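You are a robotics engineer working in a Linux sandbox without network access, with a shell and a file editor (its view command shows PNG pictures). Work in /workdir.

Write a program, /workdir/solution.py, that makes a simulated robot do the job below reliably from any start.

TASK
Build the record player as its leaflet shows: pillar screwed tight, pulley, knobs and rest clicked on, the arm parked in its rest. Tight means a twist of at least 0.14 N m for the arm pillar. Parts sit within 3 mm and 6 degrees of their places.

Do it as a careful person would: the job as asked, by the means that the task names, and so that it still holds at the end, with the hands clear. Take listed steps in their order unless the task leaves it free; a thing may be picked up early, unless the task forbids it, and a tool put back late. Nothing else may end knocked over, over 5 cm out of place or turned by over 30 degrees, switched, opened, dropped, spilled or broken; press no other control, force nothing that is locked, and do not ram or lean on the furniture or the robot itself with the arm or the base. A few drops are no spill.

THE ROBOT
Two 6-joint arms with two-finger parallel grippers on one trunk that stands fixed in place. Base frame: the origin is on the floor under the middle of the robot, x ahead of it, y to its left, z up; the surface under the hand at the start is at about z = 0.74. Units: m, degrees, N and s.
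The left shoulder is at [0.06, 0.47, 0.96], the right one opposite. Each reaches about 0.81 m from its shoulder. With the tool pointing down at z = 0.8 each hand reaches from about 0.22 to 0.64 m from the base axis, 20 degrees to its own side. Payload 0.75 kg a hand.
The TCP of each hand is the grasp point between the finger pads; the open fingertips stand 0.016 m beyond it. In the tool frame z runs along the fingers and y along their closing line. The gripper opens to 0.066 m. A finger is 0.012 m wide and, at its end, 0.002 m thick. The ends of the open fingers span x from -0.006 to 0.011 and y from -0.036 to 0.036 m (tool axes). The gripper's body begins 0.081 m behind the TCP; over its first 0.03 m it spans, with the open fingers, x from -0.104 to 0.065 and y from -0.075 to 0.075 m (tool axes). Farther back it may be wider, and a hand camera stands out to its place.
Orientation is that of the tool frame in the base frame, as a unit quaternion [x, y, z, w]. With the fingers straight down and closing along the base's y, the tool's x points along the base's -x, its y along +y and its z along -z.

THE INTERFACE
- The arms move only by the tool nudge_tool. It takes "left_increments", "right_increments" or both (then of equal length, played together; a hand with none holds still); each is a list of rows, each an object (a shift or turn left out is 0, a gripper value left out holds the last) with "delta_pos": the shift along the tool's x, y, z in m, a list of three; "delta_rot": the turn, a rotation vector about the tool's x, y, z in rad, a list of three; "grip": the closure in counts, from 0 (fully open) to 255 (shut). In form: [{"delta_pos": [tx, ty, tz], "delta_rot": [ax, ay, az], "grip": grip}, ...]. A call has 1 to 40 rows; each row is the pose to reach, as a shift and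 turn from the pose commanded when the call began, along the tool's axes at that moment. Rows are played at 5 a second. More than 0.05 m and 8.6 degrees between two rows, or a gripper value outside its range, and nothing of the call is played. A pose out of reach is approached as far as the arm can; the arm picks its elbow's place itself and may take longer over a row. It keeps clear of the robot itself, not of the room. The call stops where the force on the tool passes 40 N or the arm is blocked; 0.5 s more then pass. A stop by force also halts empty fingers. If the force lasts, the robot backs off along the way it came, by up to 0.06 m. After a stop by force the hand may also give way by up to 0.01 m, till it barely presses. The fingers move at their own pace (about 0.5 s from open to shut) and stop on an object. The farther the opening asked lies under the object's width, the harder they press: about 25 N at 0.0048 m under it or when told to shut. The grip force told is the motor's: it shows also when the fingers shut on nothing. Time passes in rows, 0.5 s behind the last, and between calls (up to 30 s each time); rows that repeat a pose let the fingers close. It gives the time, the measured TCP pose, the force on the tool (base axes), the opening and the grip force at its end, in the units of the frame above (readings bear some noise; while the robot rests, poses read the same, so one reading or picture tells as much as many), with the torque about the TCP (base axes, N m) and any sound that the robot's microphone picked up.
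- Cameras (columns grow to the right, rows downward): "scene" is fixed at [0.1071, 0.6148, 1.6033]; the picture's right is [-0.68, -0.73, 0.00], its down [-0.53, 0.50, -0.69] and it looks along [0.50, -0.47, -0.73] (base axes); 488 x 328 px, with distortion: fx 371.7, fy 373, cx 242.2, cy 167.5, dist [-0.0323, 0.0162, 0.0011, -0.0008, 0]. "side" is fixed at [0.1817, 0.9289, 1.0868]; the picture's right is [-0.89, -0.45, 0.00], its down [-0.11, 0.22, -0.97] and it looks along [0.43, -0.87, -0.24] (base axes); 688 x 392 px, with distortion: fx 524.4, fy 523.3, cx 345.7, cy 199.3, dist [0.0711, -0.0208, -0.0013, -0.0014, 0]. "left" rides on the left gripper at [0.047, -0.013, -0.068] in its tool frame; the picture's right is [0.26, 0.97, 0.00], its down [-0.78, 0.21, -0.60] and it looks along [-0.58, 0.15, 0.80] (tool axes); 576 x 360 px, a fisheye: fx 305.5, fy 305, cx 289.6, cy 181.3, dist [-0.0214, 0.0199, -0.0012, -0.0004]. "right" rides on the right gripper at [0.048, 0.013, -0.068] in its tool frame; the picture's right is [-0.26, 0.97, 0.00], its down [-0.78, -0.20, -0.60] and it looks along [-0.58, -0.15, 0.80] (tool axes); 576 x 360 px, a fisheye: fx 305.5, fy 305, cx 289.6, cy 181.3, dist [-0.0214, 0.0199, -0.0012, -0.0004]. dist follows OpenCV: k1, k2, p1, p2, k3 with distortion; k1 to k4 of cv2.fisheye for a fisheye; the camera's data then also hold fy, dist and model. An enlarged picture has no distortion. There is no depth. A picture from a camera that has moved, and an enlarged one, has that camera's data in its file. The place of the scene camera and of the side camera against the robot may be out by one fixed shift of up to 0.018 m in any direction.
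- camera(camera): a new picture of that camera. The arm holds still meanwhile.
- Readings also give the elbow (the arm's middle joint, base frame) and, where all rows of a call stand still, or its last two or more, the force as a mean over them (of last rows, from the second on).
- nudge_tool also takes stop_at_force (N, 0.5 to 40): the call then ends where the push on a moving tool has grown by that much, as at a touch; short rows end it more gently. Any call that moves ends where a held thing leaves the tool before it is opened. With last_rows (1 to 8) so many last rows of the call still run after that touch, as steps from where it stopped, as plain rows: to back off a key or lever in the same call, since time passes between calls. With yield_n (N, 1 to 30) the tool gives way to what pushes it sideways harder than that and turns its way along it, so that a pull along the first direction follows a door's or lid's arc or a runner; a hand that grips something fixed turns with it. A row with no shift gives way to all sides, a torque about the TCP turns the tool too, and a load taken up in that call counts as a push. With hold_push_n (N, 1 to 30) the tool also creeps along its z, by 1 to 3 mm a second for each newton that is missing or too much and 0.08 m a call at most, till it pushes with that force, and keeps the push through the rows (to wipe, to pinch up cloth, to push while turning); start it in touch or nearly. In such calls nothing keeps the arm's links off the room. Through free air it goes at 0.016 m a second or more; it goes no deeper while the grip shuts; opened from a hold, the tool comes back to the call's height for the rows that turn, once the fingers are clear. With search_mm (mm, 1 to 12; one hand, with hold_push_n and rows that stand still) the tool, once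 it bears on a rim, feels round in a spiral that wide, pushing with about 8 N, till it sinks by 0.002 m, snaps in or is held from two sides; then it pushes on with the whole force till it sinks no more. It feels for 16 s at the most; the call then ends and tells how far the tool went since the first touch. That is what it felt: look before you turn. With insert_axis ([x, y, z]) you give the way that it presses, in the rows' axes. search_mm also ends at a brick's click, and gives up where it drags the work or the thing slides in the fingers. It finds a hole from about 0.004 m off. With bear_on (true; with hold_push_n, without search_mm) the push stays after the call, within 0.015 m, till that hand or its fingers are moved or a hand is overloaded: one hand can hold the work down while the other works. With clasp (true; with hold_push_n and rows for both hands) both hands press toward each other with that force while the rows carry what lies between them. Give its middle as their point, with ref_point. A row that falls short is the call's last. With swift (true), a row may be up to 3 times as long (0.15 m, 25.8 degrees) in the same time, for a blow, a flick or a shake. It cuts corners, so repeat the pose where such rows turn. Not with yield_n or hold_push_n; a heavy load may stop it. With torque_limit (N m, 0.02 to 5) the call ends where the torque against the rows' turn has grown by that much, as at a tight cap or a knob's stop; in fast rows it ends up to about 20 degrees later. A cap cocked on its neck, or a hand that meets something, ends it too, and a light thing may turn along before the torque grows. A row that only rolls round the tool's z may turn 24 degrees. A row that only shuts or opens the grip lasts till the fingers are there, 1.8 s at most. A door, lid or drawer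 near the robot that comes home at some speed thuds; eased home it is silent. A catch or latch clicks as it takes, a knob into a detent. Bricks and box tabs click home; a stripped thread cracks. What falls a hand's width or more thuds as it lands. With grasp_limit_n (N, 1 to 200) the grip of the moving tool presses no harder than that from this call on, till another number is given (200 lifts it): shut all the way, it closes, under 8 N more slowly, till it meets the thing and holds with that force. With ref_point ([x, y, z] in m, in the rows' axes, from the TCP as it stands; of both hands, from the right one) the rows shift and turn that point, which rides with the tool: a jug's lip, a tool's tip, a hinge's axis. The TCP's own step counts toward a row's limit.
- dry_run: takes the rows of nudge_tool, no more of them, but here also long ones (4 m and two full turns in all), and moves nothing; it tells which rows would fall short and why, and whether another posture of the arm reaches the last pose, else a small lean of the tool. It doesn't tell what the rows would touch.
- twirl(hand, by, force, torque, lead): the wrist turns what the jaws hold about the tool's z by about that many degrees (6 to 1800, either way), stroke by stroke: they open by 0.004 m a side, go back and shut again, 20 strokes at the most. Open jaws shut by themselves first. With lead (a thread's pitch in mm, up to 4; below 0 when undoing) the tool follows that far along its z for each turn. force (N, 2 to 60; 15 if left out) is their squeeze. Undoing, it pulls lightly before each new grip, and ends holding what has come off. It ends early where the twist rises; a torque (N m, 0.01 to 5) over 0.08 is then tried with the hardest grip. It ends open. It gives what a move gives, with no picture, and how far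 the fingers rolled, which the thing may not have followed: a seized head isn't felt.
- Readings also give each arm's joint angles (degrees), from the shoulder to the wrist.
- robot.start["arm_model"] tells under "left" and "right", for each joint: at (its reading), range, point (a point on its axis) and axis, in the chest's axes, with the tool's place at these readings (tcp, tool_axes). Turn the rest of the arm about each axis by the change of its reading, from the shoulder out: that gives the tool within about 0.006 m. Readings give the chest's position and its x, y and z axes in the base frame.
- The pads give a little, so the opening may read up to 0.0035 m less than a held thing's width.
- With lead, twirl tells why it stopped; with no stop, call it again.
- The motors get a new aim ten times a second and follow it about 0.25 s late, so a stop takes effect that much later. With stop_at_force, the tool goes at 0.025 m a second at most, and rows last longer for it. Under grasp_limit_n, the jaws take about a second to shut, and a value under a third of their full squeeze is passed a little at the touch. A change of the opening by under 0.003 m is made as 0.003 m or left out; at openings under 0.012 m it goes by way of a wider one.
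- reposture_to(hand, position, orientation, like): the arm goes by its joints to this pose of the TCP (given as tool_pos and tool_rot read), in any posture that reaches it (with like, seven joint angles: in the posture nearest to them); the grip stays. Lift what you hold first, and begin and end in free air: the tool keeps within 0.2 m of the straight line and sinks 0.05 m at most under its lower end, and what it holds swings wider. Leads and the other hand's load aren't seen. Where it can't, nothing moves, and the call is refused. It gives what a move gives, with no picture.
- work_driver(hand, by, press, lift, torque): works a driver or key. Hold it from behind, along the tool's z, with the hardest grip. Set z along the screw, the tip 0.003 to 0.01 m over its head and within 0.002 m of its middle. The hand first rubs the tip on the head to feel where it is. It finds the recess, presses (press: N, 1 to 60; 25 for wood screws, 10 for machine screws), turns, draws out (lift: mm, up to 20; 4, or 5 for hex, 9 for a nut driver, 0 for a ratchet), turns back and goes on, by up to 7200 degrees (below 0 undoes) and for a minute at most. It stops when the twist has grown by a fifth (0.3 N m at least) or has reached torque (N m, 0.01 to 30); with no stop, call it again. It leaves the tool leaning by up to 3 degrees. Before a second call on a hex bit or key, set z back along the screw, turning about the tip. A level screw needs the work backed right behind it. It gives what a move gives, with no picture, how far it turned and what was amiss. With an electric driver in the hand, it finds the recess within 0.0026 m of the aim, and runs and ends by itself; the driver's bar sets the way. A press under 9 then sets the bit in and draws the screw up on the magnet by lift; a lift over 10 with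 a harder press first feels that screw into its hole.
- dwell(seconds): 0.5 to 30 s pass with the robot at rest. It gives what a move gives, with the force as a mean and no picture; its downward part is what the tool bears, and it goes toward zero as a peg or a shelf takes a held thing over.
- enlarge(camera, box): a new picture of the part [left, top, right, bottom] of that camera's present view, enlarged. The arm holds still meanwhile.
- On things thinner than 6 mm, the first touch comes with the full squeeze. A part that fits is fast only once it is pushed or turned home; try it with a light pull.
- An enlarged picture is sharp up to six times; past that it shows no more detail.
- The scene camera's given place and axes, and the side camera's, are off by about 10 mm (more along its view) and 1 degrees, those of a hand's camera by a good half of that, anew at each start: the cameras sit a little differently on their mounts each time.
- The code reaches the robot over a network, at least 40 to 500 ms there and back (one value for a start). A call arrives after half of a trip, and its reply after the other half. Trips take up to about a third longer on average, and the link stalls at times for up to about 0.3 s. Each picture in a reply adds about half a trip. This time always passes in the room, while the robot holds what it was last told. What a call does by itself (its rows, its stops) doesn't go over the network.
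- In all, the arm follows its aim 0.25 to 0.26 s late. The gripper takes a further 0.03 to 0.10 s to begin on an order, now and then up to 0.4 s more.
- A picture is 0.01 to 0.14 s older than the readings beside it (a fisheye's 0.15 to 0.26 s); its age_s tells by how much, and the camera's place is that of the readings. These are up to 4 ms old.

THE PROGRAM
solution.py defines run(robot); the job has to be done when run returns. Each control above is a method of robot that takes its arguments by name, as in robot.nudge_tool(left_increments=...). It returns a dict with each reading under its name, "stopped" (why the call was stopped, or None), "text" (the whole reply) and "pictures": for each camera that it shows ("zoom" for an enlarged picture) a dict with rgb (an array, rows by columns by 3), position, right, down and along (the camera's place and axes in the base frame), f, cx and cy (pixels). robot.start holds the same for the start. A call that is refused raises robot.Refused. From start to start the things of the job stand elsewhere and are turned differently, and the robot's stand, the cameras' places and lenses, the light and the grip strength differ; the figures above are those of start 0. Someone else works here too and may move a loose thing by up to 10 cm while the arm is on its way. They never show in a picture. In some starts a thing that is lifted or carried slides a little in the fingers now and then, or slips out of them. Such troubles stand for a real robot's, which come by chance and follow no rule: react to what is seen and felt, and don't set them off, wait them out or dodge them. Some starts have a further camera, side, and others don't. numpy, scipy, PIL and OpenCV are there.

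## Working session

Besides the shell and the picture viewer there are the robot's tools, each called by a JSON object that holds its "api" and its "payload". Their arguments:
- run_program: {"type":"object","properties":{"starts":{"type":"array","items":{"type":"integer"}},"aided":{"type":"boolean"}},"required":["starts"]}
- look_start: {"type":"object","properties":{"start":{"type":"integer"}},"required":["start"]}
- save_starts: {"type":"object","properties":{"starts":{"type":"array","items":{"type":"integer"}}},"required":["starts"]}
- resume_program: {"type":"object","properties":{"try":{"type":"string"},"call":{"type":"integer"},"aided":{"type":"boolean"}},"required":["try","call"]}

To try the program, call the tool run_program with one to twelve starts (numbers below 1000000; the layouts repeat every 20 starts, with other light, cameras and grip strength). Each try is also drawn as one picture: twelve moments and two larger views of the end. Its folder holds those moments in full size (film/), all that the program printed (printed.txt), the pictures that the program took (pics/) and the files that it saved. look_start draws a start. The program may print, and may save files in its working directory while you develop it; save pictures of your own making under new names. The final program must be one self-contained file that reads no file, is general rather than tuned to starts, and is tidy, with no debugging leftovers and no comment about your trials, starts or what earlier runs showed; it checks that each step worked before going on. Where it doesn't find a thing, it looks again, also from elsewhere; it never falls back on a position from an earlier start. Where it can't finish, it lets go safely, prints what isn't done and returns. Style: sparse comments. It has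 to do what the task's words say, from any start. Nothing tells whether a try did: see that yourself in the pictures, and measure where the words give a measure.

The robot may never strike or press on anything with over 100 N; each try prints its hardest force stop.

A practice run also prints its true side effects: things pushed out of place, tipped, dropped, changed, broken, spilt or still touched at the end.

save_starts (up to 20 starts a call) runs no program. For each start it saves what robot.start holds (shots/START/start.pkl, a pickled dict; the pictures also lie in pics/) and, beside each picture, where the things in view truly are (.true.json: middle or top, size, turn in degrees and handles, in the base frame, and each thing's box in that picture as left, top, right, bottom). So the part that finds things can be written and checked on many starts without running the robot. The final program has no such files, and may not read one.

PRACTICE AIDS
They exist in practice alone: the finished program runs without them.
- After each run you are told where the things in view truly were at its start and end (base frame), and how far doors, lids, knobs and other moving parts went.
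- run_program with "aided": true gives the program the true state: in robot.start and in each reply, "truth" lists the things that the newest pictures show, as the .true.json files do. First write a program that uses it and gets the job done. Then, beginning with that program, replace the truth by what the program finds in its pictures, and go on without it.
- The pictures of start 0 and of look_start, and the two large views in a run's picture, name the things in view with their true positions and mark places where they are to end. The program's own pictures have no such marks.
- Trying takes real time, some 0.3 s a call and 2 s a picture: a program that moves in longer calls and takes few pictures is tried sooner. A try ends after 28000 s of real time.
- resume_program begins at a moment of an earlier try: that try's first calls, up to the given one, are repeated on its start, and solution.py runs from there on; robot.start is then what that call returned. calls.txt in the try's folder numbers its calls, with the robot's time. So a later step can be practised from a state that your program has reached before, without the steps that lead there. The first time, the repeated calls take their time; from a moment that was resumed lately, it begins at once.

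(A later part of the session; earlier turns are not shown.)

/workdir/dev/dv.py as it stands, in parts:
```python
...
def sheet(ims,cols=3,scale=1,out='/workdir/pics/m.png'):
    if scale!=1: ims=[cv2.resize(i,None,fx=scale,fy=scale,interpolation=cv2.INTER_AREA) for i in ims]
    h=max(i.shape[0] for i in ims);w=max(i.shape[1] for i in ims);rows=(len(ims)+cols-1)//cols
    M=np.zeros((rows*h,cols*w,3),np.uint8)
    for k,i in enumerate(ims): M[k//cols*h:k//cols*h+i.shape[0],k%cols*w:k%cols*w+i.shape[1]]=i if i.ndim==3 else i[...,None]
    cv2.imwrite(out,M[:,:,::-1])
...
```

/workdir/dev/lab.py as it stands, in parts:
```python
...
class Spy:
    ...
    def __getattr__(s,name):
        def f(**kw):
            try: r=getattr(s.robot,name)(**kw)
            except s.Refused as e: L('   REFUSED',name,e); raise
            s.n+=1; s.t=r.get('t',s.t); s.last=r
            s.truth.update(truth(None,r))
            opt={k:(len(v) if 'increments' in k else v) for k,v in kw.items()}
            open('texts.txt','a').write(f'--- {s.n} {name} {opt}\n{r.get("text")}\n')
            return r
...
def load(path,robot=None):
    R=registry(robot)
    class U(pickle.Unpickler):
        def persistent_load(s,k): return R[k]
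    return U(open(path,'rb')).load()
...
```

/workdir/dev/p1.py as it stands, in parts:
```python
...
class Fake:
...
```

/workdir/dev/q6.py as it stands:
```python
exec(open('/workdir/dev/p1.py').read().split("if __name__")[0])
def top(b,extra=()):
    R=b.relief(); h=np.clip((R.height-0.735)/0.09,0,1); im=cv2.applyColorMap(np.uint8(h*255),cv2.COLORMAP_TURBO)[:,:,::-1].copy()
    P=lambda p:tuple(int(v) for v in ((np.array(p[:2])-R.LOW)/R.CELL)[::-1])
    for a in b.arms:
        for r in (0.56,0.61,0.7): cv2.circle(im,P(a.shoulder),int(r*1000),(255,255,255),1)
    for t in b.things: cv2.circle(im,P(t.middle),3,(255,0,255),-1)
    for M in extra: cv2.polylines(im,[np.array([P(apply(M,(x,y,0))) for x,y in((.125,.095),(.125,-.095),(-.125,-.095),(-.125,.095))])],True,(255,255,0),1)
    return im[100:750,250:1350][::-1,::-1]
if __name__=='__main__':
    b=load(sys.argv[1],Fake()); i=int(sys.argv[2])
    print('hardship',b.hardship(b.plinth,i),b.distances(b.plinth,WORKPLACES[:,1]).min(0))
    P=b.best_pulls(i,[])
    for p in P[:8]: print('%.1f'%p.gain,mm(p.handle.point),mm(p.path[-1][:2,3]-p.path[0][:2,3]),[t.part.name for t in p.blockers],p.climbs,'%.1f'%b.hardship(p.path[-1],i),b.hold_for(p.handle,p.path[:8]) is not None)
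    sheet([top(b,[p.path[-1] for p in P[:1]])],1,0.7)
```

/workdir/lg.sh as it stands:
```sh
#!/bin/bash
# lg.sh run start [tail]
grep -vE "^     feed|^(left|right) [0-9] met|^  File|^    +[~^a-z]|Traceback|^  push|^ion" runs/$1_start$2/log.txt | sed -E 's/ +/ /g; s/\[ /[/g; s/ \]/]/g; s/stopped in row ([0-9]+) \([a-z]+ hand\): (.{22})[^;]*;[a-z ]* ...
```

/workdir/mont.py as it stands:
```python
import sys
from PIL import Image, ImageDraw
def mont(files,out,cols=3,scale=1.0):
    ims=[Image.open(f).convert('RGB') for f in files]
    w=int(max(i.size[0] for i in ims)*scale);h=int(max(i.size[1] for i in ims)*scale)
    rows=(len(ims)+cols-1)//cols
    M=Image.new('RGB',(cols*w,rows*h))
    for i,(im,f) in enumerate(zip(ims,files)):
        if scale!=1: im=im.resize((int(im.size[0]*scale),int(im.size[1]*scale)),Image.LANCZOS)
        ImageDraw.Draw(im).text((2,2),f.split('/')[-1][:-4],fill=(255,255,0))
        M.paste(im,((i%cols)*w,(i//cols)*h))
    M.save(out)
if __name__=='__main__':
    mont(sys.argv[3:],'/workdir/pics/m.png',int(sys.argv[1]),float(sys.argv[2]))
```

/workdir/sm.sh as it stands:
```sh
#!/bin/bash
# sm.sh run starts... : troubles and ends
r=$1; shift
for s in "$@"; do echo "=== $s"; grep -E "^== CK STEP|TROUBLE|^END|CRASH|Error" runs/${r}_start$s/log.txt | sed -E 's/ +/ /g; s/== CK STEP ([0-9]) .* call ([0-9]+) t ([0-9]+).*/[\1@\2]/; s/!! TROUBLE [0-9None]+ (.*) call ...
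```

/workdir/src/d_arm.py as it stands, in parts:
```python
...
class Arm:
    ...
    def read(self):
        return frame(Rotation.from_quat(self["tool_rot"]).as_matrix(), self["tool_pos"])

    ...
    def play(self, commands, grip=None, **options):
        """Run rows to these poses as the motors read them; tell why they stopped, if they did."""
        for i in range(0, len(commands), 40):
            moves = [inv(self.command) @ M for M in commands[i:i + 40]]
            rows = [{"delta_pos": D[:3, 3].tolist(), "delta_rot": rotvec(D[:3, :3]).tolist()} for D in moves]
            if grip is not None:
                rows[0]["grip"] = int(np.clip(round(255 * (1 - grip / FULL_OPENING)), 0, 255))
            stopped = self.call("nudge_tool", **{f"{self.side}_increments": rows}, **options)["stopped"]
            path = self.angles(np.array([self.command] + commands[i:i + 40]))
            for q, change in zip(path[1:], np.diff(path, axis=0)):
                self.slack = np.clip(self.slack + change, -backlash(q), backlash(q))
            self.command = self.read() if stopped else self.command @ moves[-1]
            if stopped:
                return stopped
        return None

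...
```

```bash
cd /workdir && sort -k2 -n /tmp/mem.txt | tail -2; wc -l /tmp/mem.txt; ls -la --time-style=full-iso runs/030_start*/log.txt | awk '{print $7,$9}' | cut -c1-8,19-; ./sm.sh 030 132 136 104 106 107 | cut -c1-900; grep -E "PULL|^drawn|moved|TROUBLE" runs/030_start137/log.txt | head -8 | sed -E 's/ +/ /g' | cut -c1-200
```

```text
00:23 3001 393 1.31
00:22 3007 408 2.13
130 /tmp/mem.txt
00:53:14 runs/030_start104/log.txt
00:50:40 runs/030_start106/log.txt
00:53:56 runs/030_start107/log.txt
00:37:57 runs/030_start108/log.txt
00:53:49 runs/030_start121/log.txt
00:53:32 runs/030_start132/log.txt
00:47:11 runs/030_start136/log.txt
00:35:17 runs/030_start137/log.txt
=== 132
!the plinth does not follow @109 (bring_near); !there is no way to take the tone arm @133 (plan); [0@263] [1@307] [2@350] [3@421] [4@488] !the grasp has missed @557 (clench); [5@602] [6@703] [7@751] [8@802] [9@849] END [] t 1598.1 cpu 148.912154875 
=== 136
[0@173] [1@219] [2@264] [3@310] !the place for the platter does not show @335 (aim); [4@397] [5@507] [6@613] [7@661] [8@710] [9@756] END [] t 1218.2 cpu 152.086983648 
=== 104
[0@149] [1@199] [2@241] !the knob is not home @320 (fit); [3@339] [4@387] [5@475] !the arm rest is no longer there @587 (locate); [6@704] [7@795] [8@847] [9@894] END [] t 1538.4 cpu 175.73582463 
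=== 106
[0@123] [1@172] !the knob is not home @251 (fit); [2@270] [3@313] [4@361] [5@483] [6@563] [7@652] [8@740] [9@819] END [] t 1534.4 cpu 172.445853415 
=== 107
!the fingers are blocked @116 (seize); !the fingers are blocked @129 (seize); !stopped in row 2 (left hand): the force on the tool passed its limit at 40 N (the readings are from after the stop); the commande !the fingers are blocked @143 (seize); !stopped in row 5 (left hand): the held thing left the tool; the commanded pose is now the measured one @207 (ensure); [0@288] [1@371] [2@443] [3@486] [4@534] [5@614] [6@687] [7@737] [8@789] [9@835] END [] t 1671.5 cpu 225.786797341 
PULL 0 gain 26.0 [-104.8 -75.8 0. ] right [-32.6 21.5] -15 deg [] 
drawn None asked [-49.2 49.8 0. ] got [-49.2 52.3 0.9] skew 2 tilt 7 F [ 8.9 -2.3 -1.4] w 0.0057 71
moved [-30.5 17.9 0.2] [ 0. -0.2 -18.5]
PULL 0 gain 15.7 [ 30.1 -75.8 0. ] right [-40.1 -15.7] -13 deg ['tone arm'] climbs
!! TROUBLE 0 zero-size array to reduction operation minimum which has no identity call 80 methods.py", line 47, in _amin
PULL 0 gain 22.0 [ 30.1 -75.8 0. ] right [-35.9 -30.1] -11 deg ['tone arm'] climbs
!! TROUBLE 0 zero-size array to reduction operation minimum which has no identity call 86 methods.py", line 47, in _amin
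PULL 0 gain 22.0 [ 30.1 -75.8 0. ] right [-35.9 -30. ] -11 deg ['tone arm'] climbs
```

```bash
cd /workdir && grep -E "PULL|^drawn|moved|^plan" runs/030_start108/log.txt | head -14 | sed -E 's/ +/ /g' | cut -c1-170; grep -E "TROUBLE" runs/030_start108/log.txt | head -1; grep -E "TROUBLE" runs/030_start121/log.txt | sed -n 3p; cat > dev/q16.py <<'E'
exec(open('/workdir/dev/q6.py').read().split("if __name__=='__main__':\n    b=load")[0])
import glob,re
def last(d,k=-1): return sorted(glob.glob(f'/workdir/runs/{d}/ck_*.pkl'),key=lambda f:int(re.findall(r'ck_(\d+)',f)[0]))[k]
if __name__=='__main__':
    sheet([top(load(last(d),Fake())) for d in sys.argv[1:]],2,0.6)
E
python dev/q16.py 030_start108 030_start121 030_start137
```

```text
PULL 0 gain 9.1 [-39.8 5. 1. ] right [-104.8 56.2] -6 deg [] 
drawn None asked [-60.4 34.9 -0. ] got [-74.7 42.3 -3.3] skew 3 tilt 2 F [-5.9 -4.3 -6. ] w 0.0165 77
moved [-78.4 32.5 -0.3] [-0.2 -1.6 -9.1]
PULL 0 gain 1.7 [-39.8 5. 1. ] right [-34.9 19.3] -1 deg [] 
drawn None asked [-34.5 20. 0. ] got [-37.9 21.8 -1.5] skew 5 tilt 4 F [ 6.7 -8.3 -0.4] w 0.0165 95
moved [-46.2 13. 2.5] [-0.2 0.1 -2.5]
plan pulley left goal cost 0.4 0.7 0.0 w14/22 tilt 23 21
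plan idler wheel left goal cost 0.1 0.2 0.0 w36/44 tilt 8 6
!! TROUBLE 2 there is no way to take the knob call 208 h_bench.py", line 155, in plan
!! TROUBLE 7 there is no way to take the tone arm call 603 h_bench.py", line 155, in plan
```

View /workdir/pics/m.png

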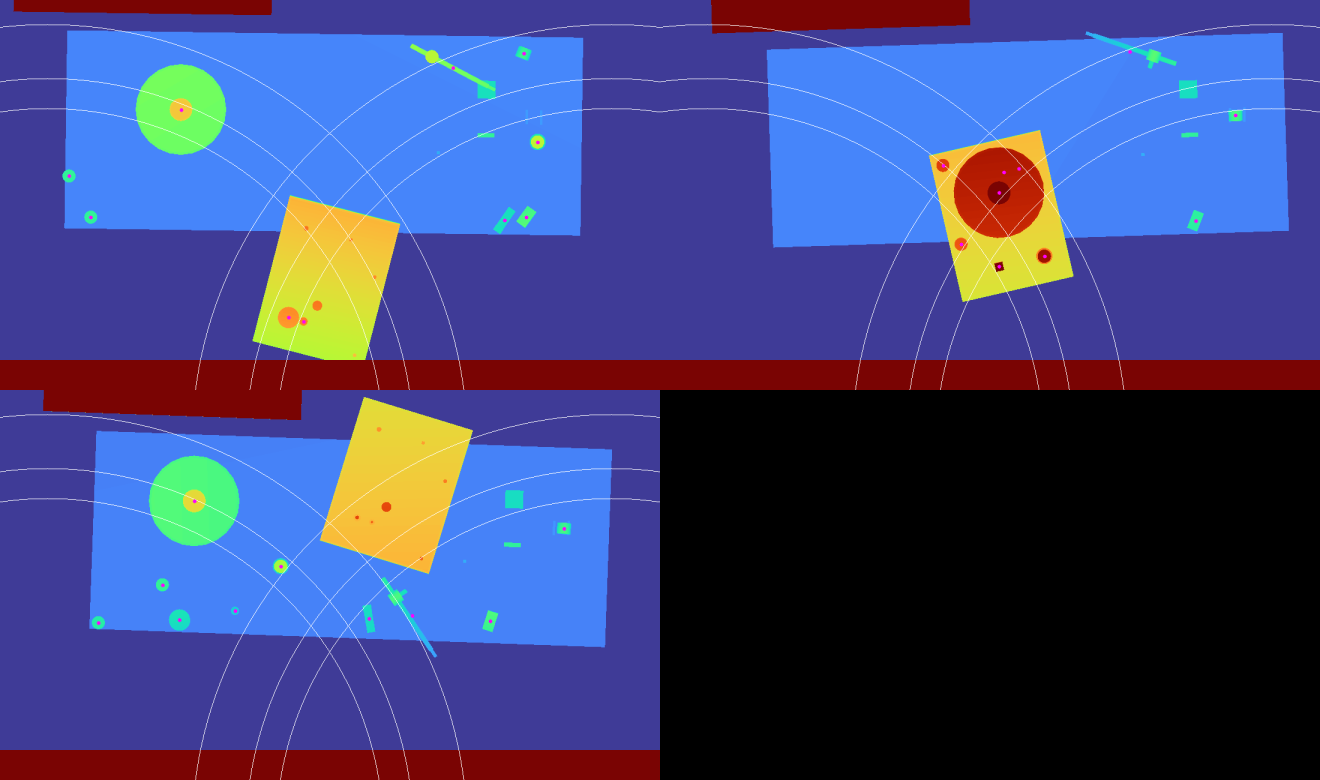

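```bash
cd /workdir && ./lg.sh 030 107 3000 | awk '/CK drawn/{p=1} p' | awk '/STEP 0/{exit} {print}' | grep -vE "^ push|^ fed|stroke|^aim|^plinth met|^find plinth|CK trouble" | cut -c1-150 | head -60; echo; ./lg.sh 030 132 3000 | grep -B14 -A3 "grasp has missed" | cut -c1-170
```

```text
== CK drawn call 83 t 232 cpu 72 mem 553
PULL 0 gain 3.6 [-39.8 5. 1.] right [-77. -17.8] -4 deg [] 
pregrasp met 0.85 [1.1 -1.1 1.] [0.9 -0.3 0.7] 24
at grasp True [0.7 1.5 1.4] [1.4 -0.8 0.1]
drawn None asked [-67.7 -18.1 0.] got [-74.3 -14.2 -1.5] skew 11 tilt 30 F [3.3 -8.2 0.9] w 0.017 98
moved [75.6 -1.1 -1.5] [0.3 1.4 -7.8]
== CK drawn call 103 t 262 cpu 73 mem 553
locate pulley 0.90 [-0.5 -0.5 -8.] [0.1 -0.5 -0.2] [26, 27]
plan pulley left stage [0.503 0.338 0.756] z90 cost 1.8 0.6 8.0 w14/22 tilt 15 0
pregrasp met 0.90 [0.7 -0.4 0.2] [-0.1 0.1 -0.] 28
at grasp False [-1.9 -3.1 -9.1] [0.6 -0.9 0.1]
!! TROUBLE 0 the fingers are blocked call 116 j_hands.py", line 21, in seize
locate pulley 0.91 [0.1 -0.3 0.1] [-0.1 0.2 -0.] [30, 31]
plan pulley left goal cost 4.3 4.0 0.0 w14/28 tilt 41 52
pregrasp met 0.56 [-0.6 -0. 0.7] [-0.3 0. -0.] 32
at grasp False [1.9 -1.2 -13.6] [0.1 -0.5 -0.6]
!! TROUBLE 0 the fingers are blocked call 129 j_hands.py", line 21, in seize
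!! TROUBLE 0 STOP r2 the force on the tool  call 130 e_room.py", line 29, in ensure
locate pulley 0.92 [0.1 0.2 -0.2] [-0. -0. 0.2] [34, 35]
plan pulley left goal cost 4.0 4.0 0.0 w14/28 tilt 41 52
pregrasp met 0.57 [-0.8 -0.2 0.8] [-0.3 -0. -0.] 36
at grasp False [0.5 0.7 -12.] [0.1 -0.6 -0.8]
!! TROUBLE 0 the fingers are blocked call 143 j_hands.py", line 21, in seize
brown [('tter', np.float32(0.75), 2)]
 found platter [557.8 238.8 768.2] tilt 1 0.75 38
red [('heel', np.float32(0.8), 2), ('head', np.float32(0.78), 2), ('heel', np.float32(0.47), 2)]
 found idler wheel [381.3 399. 756.] tilt 2 0.80 39
 found pickup head [634.5 -381.6 763.2] tilt 3 0.78 40
brass [('knob', np.float32(0.79), 2), ('lley', np.float32(0.78), 2), ('ight', np.float32(0.77), 2), ('knob', np.float32(0.72), 1), ('lley', np.float32
 found knob [405. 285.9 757.] tilt 2 0.79 41
 found pulley [350.3 85.3 744.4] tilt 94 0.78 42
 found balance weight [554.3 -355.5 762.] tilt 95 0.77 43
 found knob [343.4 186.5 752.2] tilt 90 0.72 44
black [('rest', np.float32(0.74), 2), ('rest', np.float32(0.73), 1), ('llar', np.float32(0.71), 1), ('llar', np.float32(0.64), 2), ('rest', np.float32
 found arm rest [376.9 -275.4 751.6] tilt 93 0.74 45
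 found pillar [484.2 -300.9 761.1] tilt 175 0.64 46
grey [(' arm', np.float32(0.72), 1), (' arm', np.float32(0.71), 2), (' arm', np.float32(0.65), 1), (' arm', np.float32(0.6), 1), (' arm', np.float32(0
 found tone arm [663.6 182.9 789.5] tilt 10 0.72 47
locate platter 0.88 [1.7 -1.2 -0.7] [-0.5 -0.1 0.] [48, 49]
locate knob 0.79 [0.5 -1.3 0.4] [-0. -0.5 0.] [50, 51]
locate arm rest 0.87 [-4.3 2.1 46.2] [178.1 -3.5 3.5] [52, 53]
locate pillar 0.78 [0.3 1.3 29.1] [176.9 0. 6.3] [54, 55]
locate tone arm 0.62 [16. 10.9 5.] [11.7 -67.2 1.9] [56, 57]
grey [(' arm', np.float32(0.74), 1), (' arm', np.float32(0.71), 2), (' arm', np.float32(0.65), 1), (' arm', np.float32(0.6), 1), (' arm', np.float32(0
 found tone arm [613.5 -279.4 761.9] tilt 2 0.71 58
locate tone arm 0.71 [-0.9 0.3 0.3] [0.6 0.3 -0.2] [59, 60]
locate pulley 0.92 [-1. 1.6 -0.9] [-3.1 -0. 0.] [61, 62]
plan pulley left stage [0.517 0.339 0.756] z90 cost 5.3 0.6 8.1 w14/28 tilt 16 8
pregrasp met 0.91 [0.5 -0. -0.] [-0.1 0.1 -0.] 63
at grasp True [0.5 0.2 -0.5] [0.2 -0. -0.3]
!! TROUBLE 0 STOP r5 the held thing left th call 207 e_room.py", line 29, in ensure
brass [('lley', np.float32(0.78), 2)]
 found pulley [348.6 78.4 745.9] tilt 93 0.78 65
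locate pulley 0.87 [0.6 0.4 -1.5] [-1.9 -0.9 0.] [66, 67]
plan pulley left stage [0.517 0.339 0.756] z90 cost 3.0 0.6 8.1 w14/28 tilt 15 0
pregrasp met 0.90 [0.6 0.6 -0.2] [-0.2 0. -0.] 68
at grasp True [0.2 -0.6 0.3] [0.4 -0.4 -0.2]
held met 0.74 [-2.3 0.2 -0.2] [-0.1 7.6 -0.3] w 0.0123 69
held met 0.73 [-0.1 -0. 0.3] [0.1 0.4 0.6] w 0.0123 70
== CK staged call 245 t 634 cpu 153 mem 553

plan pillar right goal cost 0.0 0.0 0.0 w22/30 tilt 0 0
pregrasp met 0.84 [-0.3 -0.2 0.4] [-0.3 0.2 -0.] 98
at grasp True [2.3 -0.2 0.4] [0.1 0.3 0.1]
held met 0.73 [-0.7 -0.6 0.4] [-0.2 0.3 1.] w 0.0197 99
== CK picked call 521 t 973 cpu 99 mem 567
held met 0.77 [-0.6 -0. 0.7] [-0.1 1.5 0.] w 0.0197 100
plinth met 0.78 [-0.8 0.3 -0.2] [-0.2 -0.1 -0.] [101]
aim met 0.75 [0.1 0.2 -0.3] [-0.2 0.1 -0.3] [-0. -0. 0.] [102, 103]
 fed left 6.7 side [0.4 -1.2 0.] ang 0.1 F [-0.9 -0.3 0.9] T [-0.05 0.09 0.01] w 0.0197 heard: snap 536
== CK entered call 536 t 995 cpu 100 mem 567
 stroke h 7.8 10 310 [-0.3 -1.2 1.1] [0. -0.1 -0.] T [-0.05 0.09 0.01] F [-0.9 -0.3 0.9] w 0.0197 heard: snap 536
 stroke h 5.8 320 0 [-3.5 -1.6 3.7] [0.5 -1. -0.2] T [-0.06 -0.11 0.01] F [-6.5 -4.3 0.3] w 0.0196 heard: snap 537
 stroke h 5.8 0 320 [0.7 0.3 0.1] [-0.1 0. -0.1] T [0.06 0.1 0.01] F [2.4 0.6 4.9] w 0.0189 heard: snap 545
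 stroke h 3.6 320 0 [0.8 -1.5 -0.6] [-0.1 0.2 -0.6] T [-0.03 0.1 0.06] F [-1.1 -1.1 1.7] w 0.0189 heard: snap 547
!! TROUBLE 5 the grasp has missed call 557 _hands.py", line 29, in clench
== CK trouble call 557 t 1052 cpu 100 mem 567
find plinth met 0.72 [7.1 -10.8 0.3] [0.1 0.1 -5.6] 104
locate pillar 0.78 [-12. -13.6 7.8] [7.7 0.3 99.2] [105, 106]
```

```bash
cd /workdir && ./lg.sh 030 132 3000 | grep -A26 "grasp has missed" | cut -c1-170 | tail -24; awk '/^--- 54[5-9] |^--- 55[0-9] |^--- 56[0-2] /{p=1} /^--- 563 /{p=0} p' runs/030_start132/texts.txt | grep -E "^---|right_(tool_pos|force|width)|stopp|heard|^\(" | tr '\n' ' ' | sed 's/--- /\n/g; s/right_//g; s/nudge_tool//g; s/increments//g' | cut -c1-170; cd runs/030_start107; python ../../mont.py 4 0.55 v_026.jpg v_027.jpg v_028.jpg v_032.jpg v_047.jpg v_056.jpg v_057.jpg v_063.jpg
```

```text
locate pillar 0.78 [-12. -13.6 7.8] [7.7 0.3 99.2] [105, 106]
plan pillar right goal cost 0.0 0.0 0.0 w22/30 tilt 0 0
pregrasp met 0.85 [0.3 -0. -0.1] [-0.1 0.1 -0.] 107
at grasp True [1.8 0. -0.2] [0.3 0.2 -0.1]
== CK picked call 581 t 1097 cpu 104 mem 567
== CK entered call 581 t 1097 cpu 104 mem 567
 stroke h 0.6 170 150 [0.1 0.7 0.] [-0. 0.1 -0.] T [0.12 -0.17 0.01] F [-3.1 -3.1 -0.1] w 0.0206 heard: snap 581
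 stroke h -0.4 320 10 [-0.7 -0.8 -0.1] [0.4 -0.4 -0.3] T [0.01 -0.1 0.03] F [-3. -1.8 2.4] w 0.0206 heard: snap 582
 stroke h -0.4 0 330 [-0.1 -0.5 -0.] [-0.1 -0. 0.] T [0.09 0. -0.02] F [-4.7 -2.6 1.] w 0.0204 heard: snap 589
 stop STOP r31 the torque grew by the by 279.6 h -2.3 T [-0.13 0.19 -0.11]
 stroke h -2.3 280 50 [1.8 -1. 0.8] [0.2 0.2 -0.] T [0.05 -0.05 -0.09] F [-1. -0.4 -2.3] w 0.0204 heard: snap 592
 stop STOP r3 the torque grew by the by 4.1 h -2.3 T [-0.15 -0.01 -0.3]
locate pillar 0.77 [-1.4 1.9 -0.4] [1.4 0.5 171.2] [108, 109]
plinth met 0.70 [-0. 0.1 -0.3] [0.1 0.1 -0.1] [110]
SEAT pillar short -0.7 beside 1.1 0.6 deg [-0.6 1.1 -0.7]
== CK STEP 5 pillar call 602 t 1154 cpu 107 mem 567
locate arm rest 0.83 [-0.1 4.5 -8.2] [0.2 0.6 -10.8] [111, 112]
plan arm rest right stage [0.377 -0.36 0.757] z90 cost 0.4 0.0 5.1 w14/22 tilt 11 0
pregrasp met 0.86 [0.2 0.2 0.8] [0.4 -0.4 0.7] 113
at grasp True [1.5 0.3 -0.4] [-0.2 0.1 -0.1]
held met 0.87 [-0.1 -0.1 -1.8] [1.1 0.8 0.1] w 0.0131 114
held met 0.90 [0.1 -0. -0.2] [0.1 0. 0.] w 0.0129 115
== CK staged call 631 t 1208 cpu 111 mem 567
locate arm rest 0.81 [1. -0.9 -0.1] [0. 0. -0.2] [116, 117]

545  {'': 1} tool_pos: [0.5135, -0.1282, 0.8336] force: [2.4, 0.6, 4.9] width: 0.0189 
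546  {'': 40, 'torque_limit': 0.2} tool_pos: [0.5098, -0.1237, 0.8321] force: [-4.9, -3.2, 1.2] width: 0.0189 
547  {'': 3, 'torque_limit': 0.2} tool_pos: [0.5106, -0.1243, 0.8322] force: [-1.1, -1.1, 1.7] width: 0.0189 
548  {'': 4} tool_pos: [0.5104, -0.1244, 0.8324] force: [-3.2, -1.9, -6.3] width: 0.0189 
549  {'': 1} tool_pos: [0.5112, -0.1242, 0.8325] force: [5.9, 3.8, 1.3] width: 0.0377 
550  {'': 40} tool_pos: [0.5127, -0.13, 0.8325] force: [-1.3, -0.8, 0.4] width: 0.0377 
551  {'': 3} tool_pos: [0.5133, -0.1294, 0.8328] force: [-5.1, -2.9, 0.4] width: 0.0377 
552  {'': 1} tool_pos: [0.5135, -0.1291, 0.8318] force: [-4.9, -3.8, 0.5] width: 0.0377 
553  {'': 1} tool_pos: [0.5122, -0.127, 0.8319] force: [-2.8, -2.7, 0.2] width: 0.0377 
554  {'': 1} tool_pos: [0.5117, -0.1281, 0.8311] force: [-5.2, -4.3, 0.2] width: 0.0377 
555  {'': 1} tool_pos: [0.5124, -0.1278, 0.8311] force: [-1.3, -1.0, 0.6] width: 0.0377 
556  {'': 1} tool_pos: [0.5133, -0.1282, 0.831] force: [-2.8, -3.0, 2.0] width: 0.0187 
557  {'': 1} tool_pos: [0.5134, -0.1282, 0.831] force: [-4.1, -3.4, 3.1] width: 0.0185 
558  {'': 40} tool_pos: [0.5081, -0.1535, 0.8285] force: [-2.5, -1.6, -0.2] width: 0.0 stopped in row 7 (right hand): the held thing left the tool; the commanded pose is 
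559  {'': 2} tool_pos: [0.5081, -0.1536, 0.8246] force: [-3.1, -1.9, 0.4] width: 0.0 
560  {'': 1} tool_pos: [0.5086, -0.1539, 0.8215] force: [1.1, -0.2, 2.5] width: 0.0 
561  {'': 1} tool_pos: [0.5087, -0.1542, 0.821] force: [-2.2, -2.6, 3.4] width: 0.0 
562  {'': 4} tool_pos: [0.5088, -0.1547, 0.8206] force: [3.3, 2.3, 0.3] width: 0.0 
```

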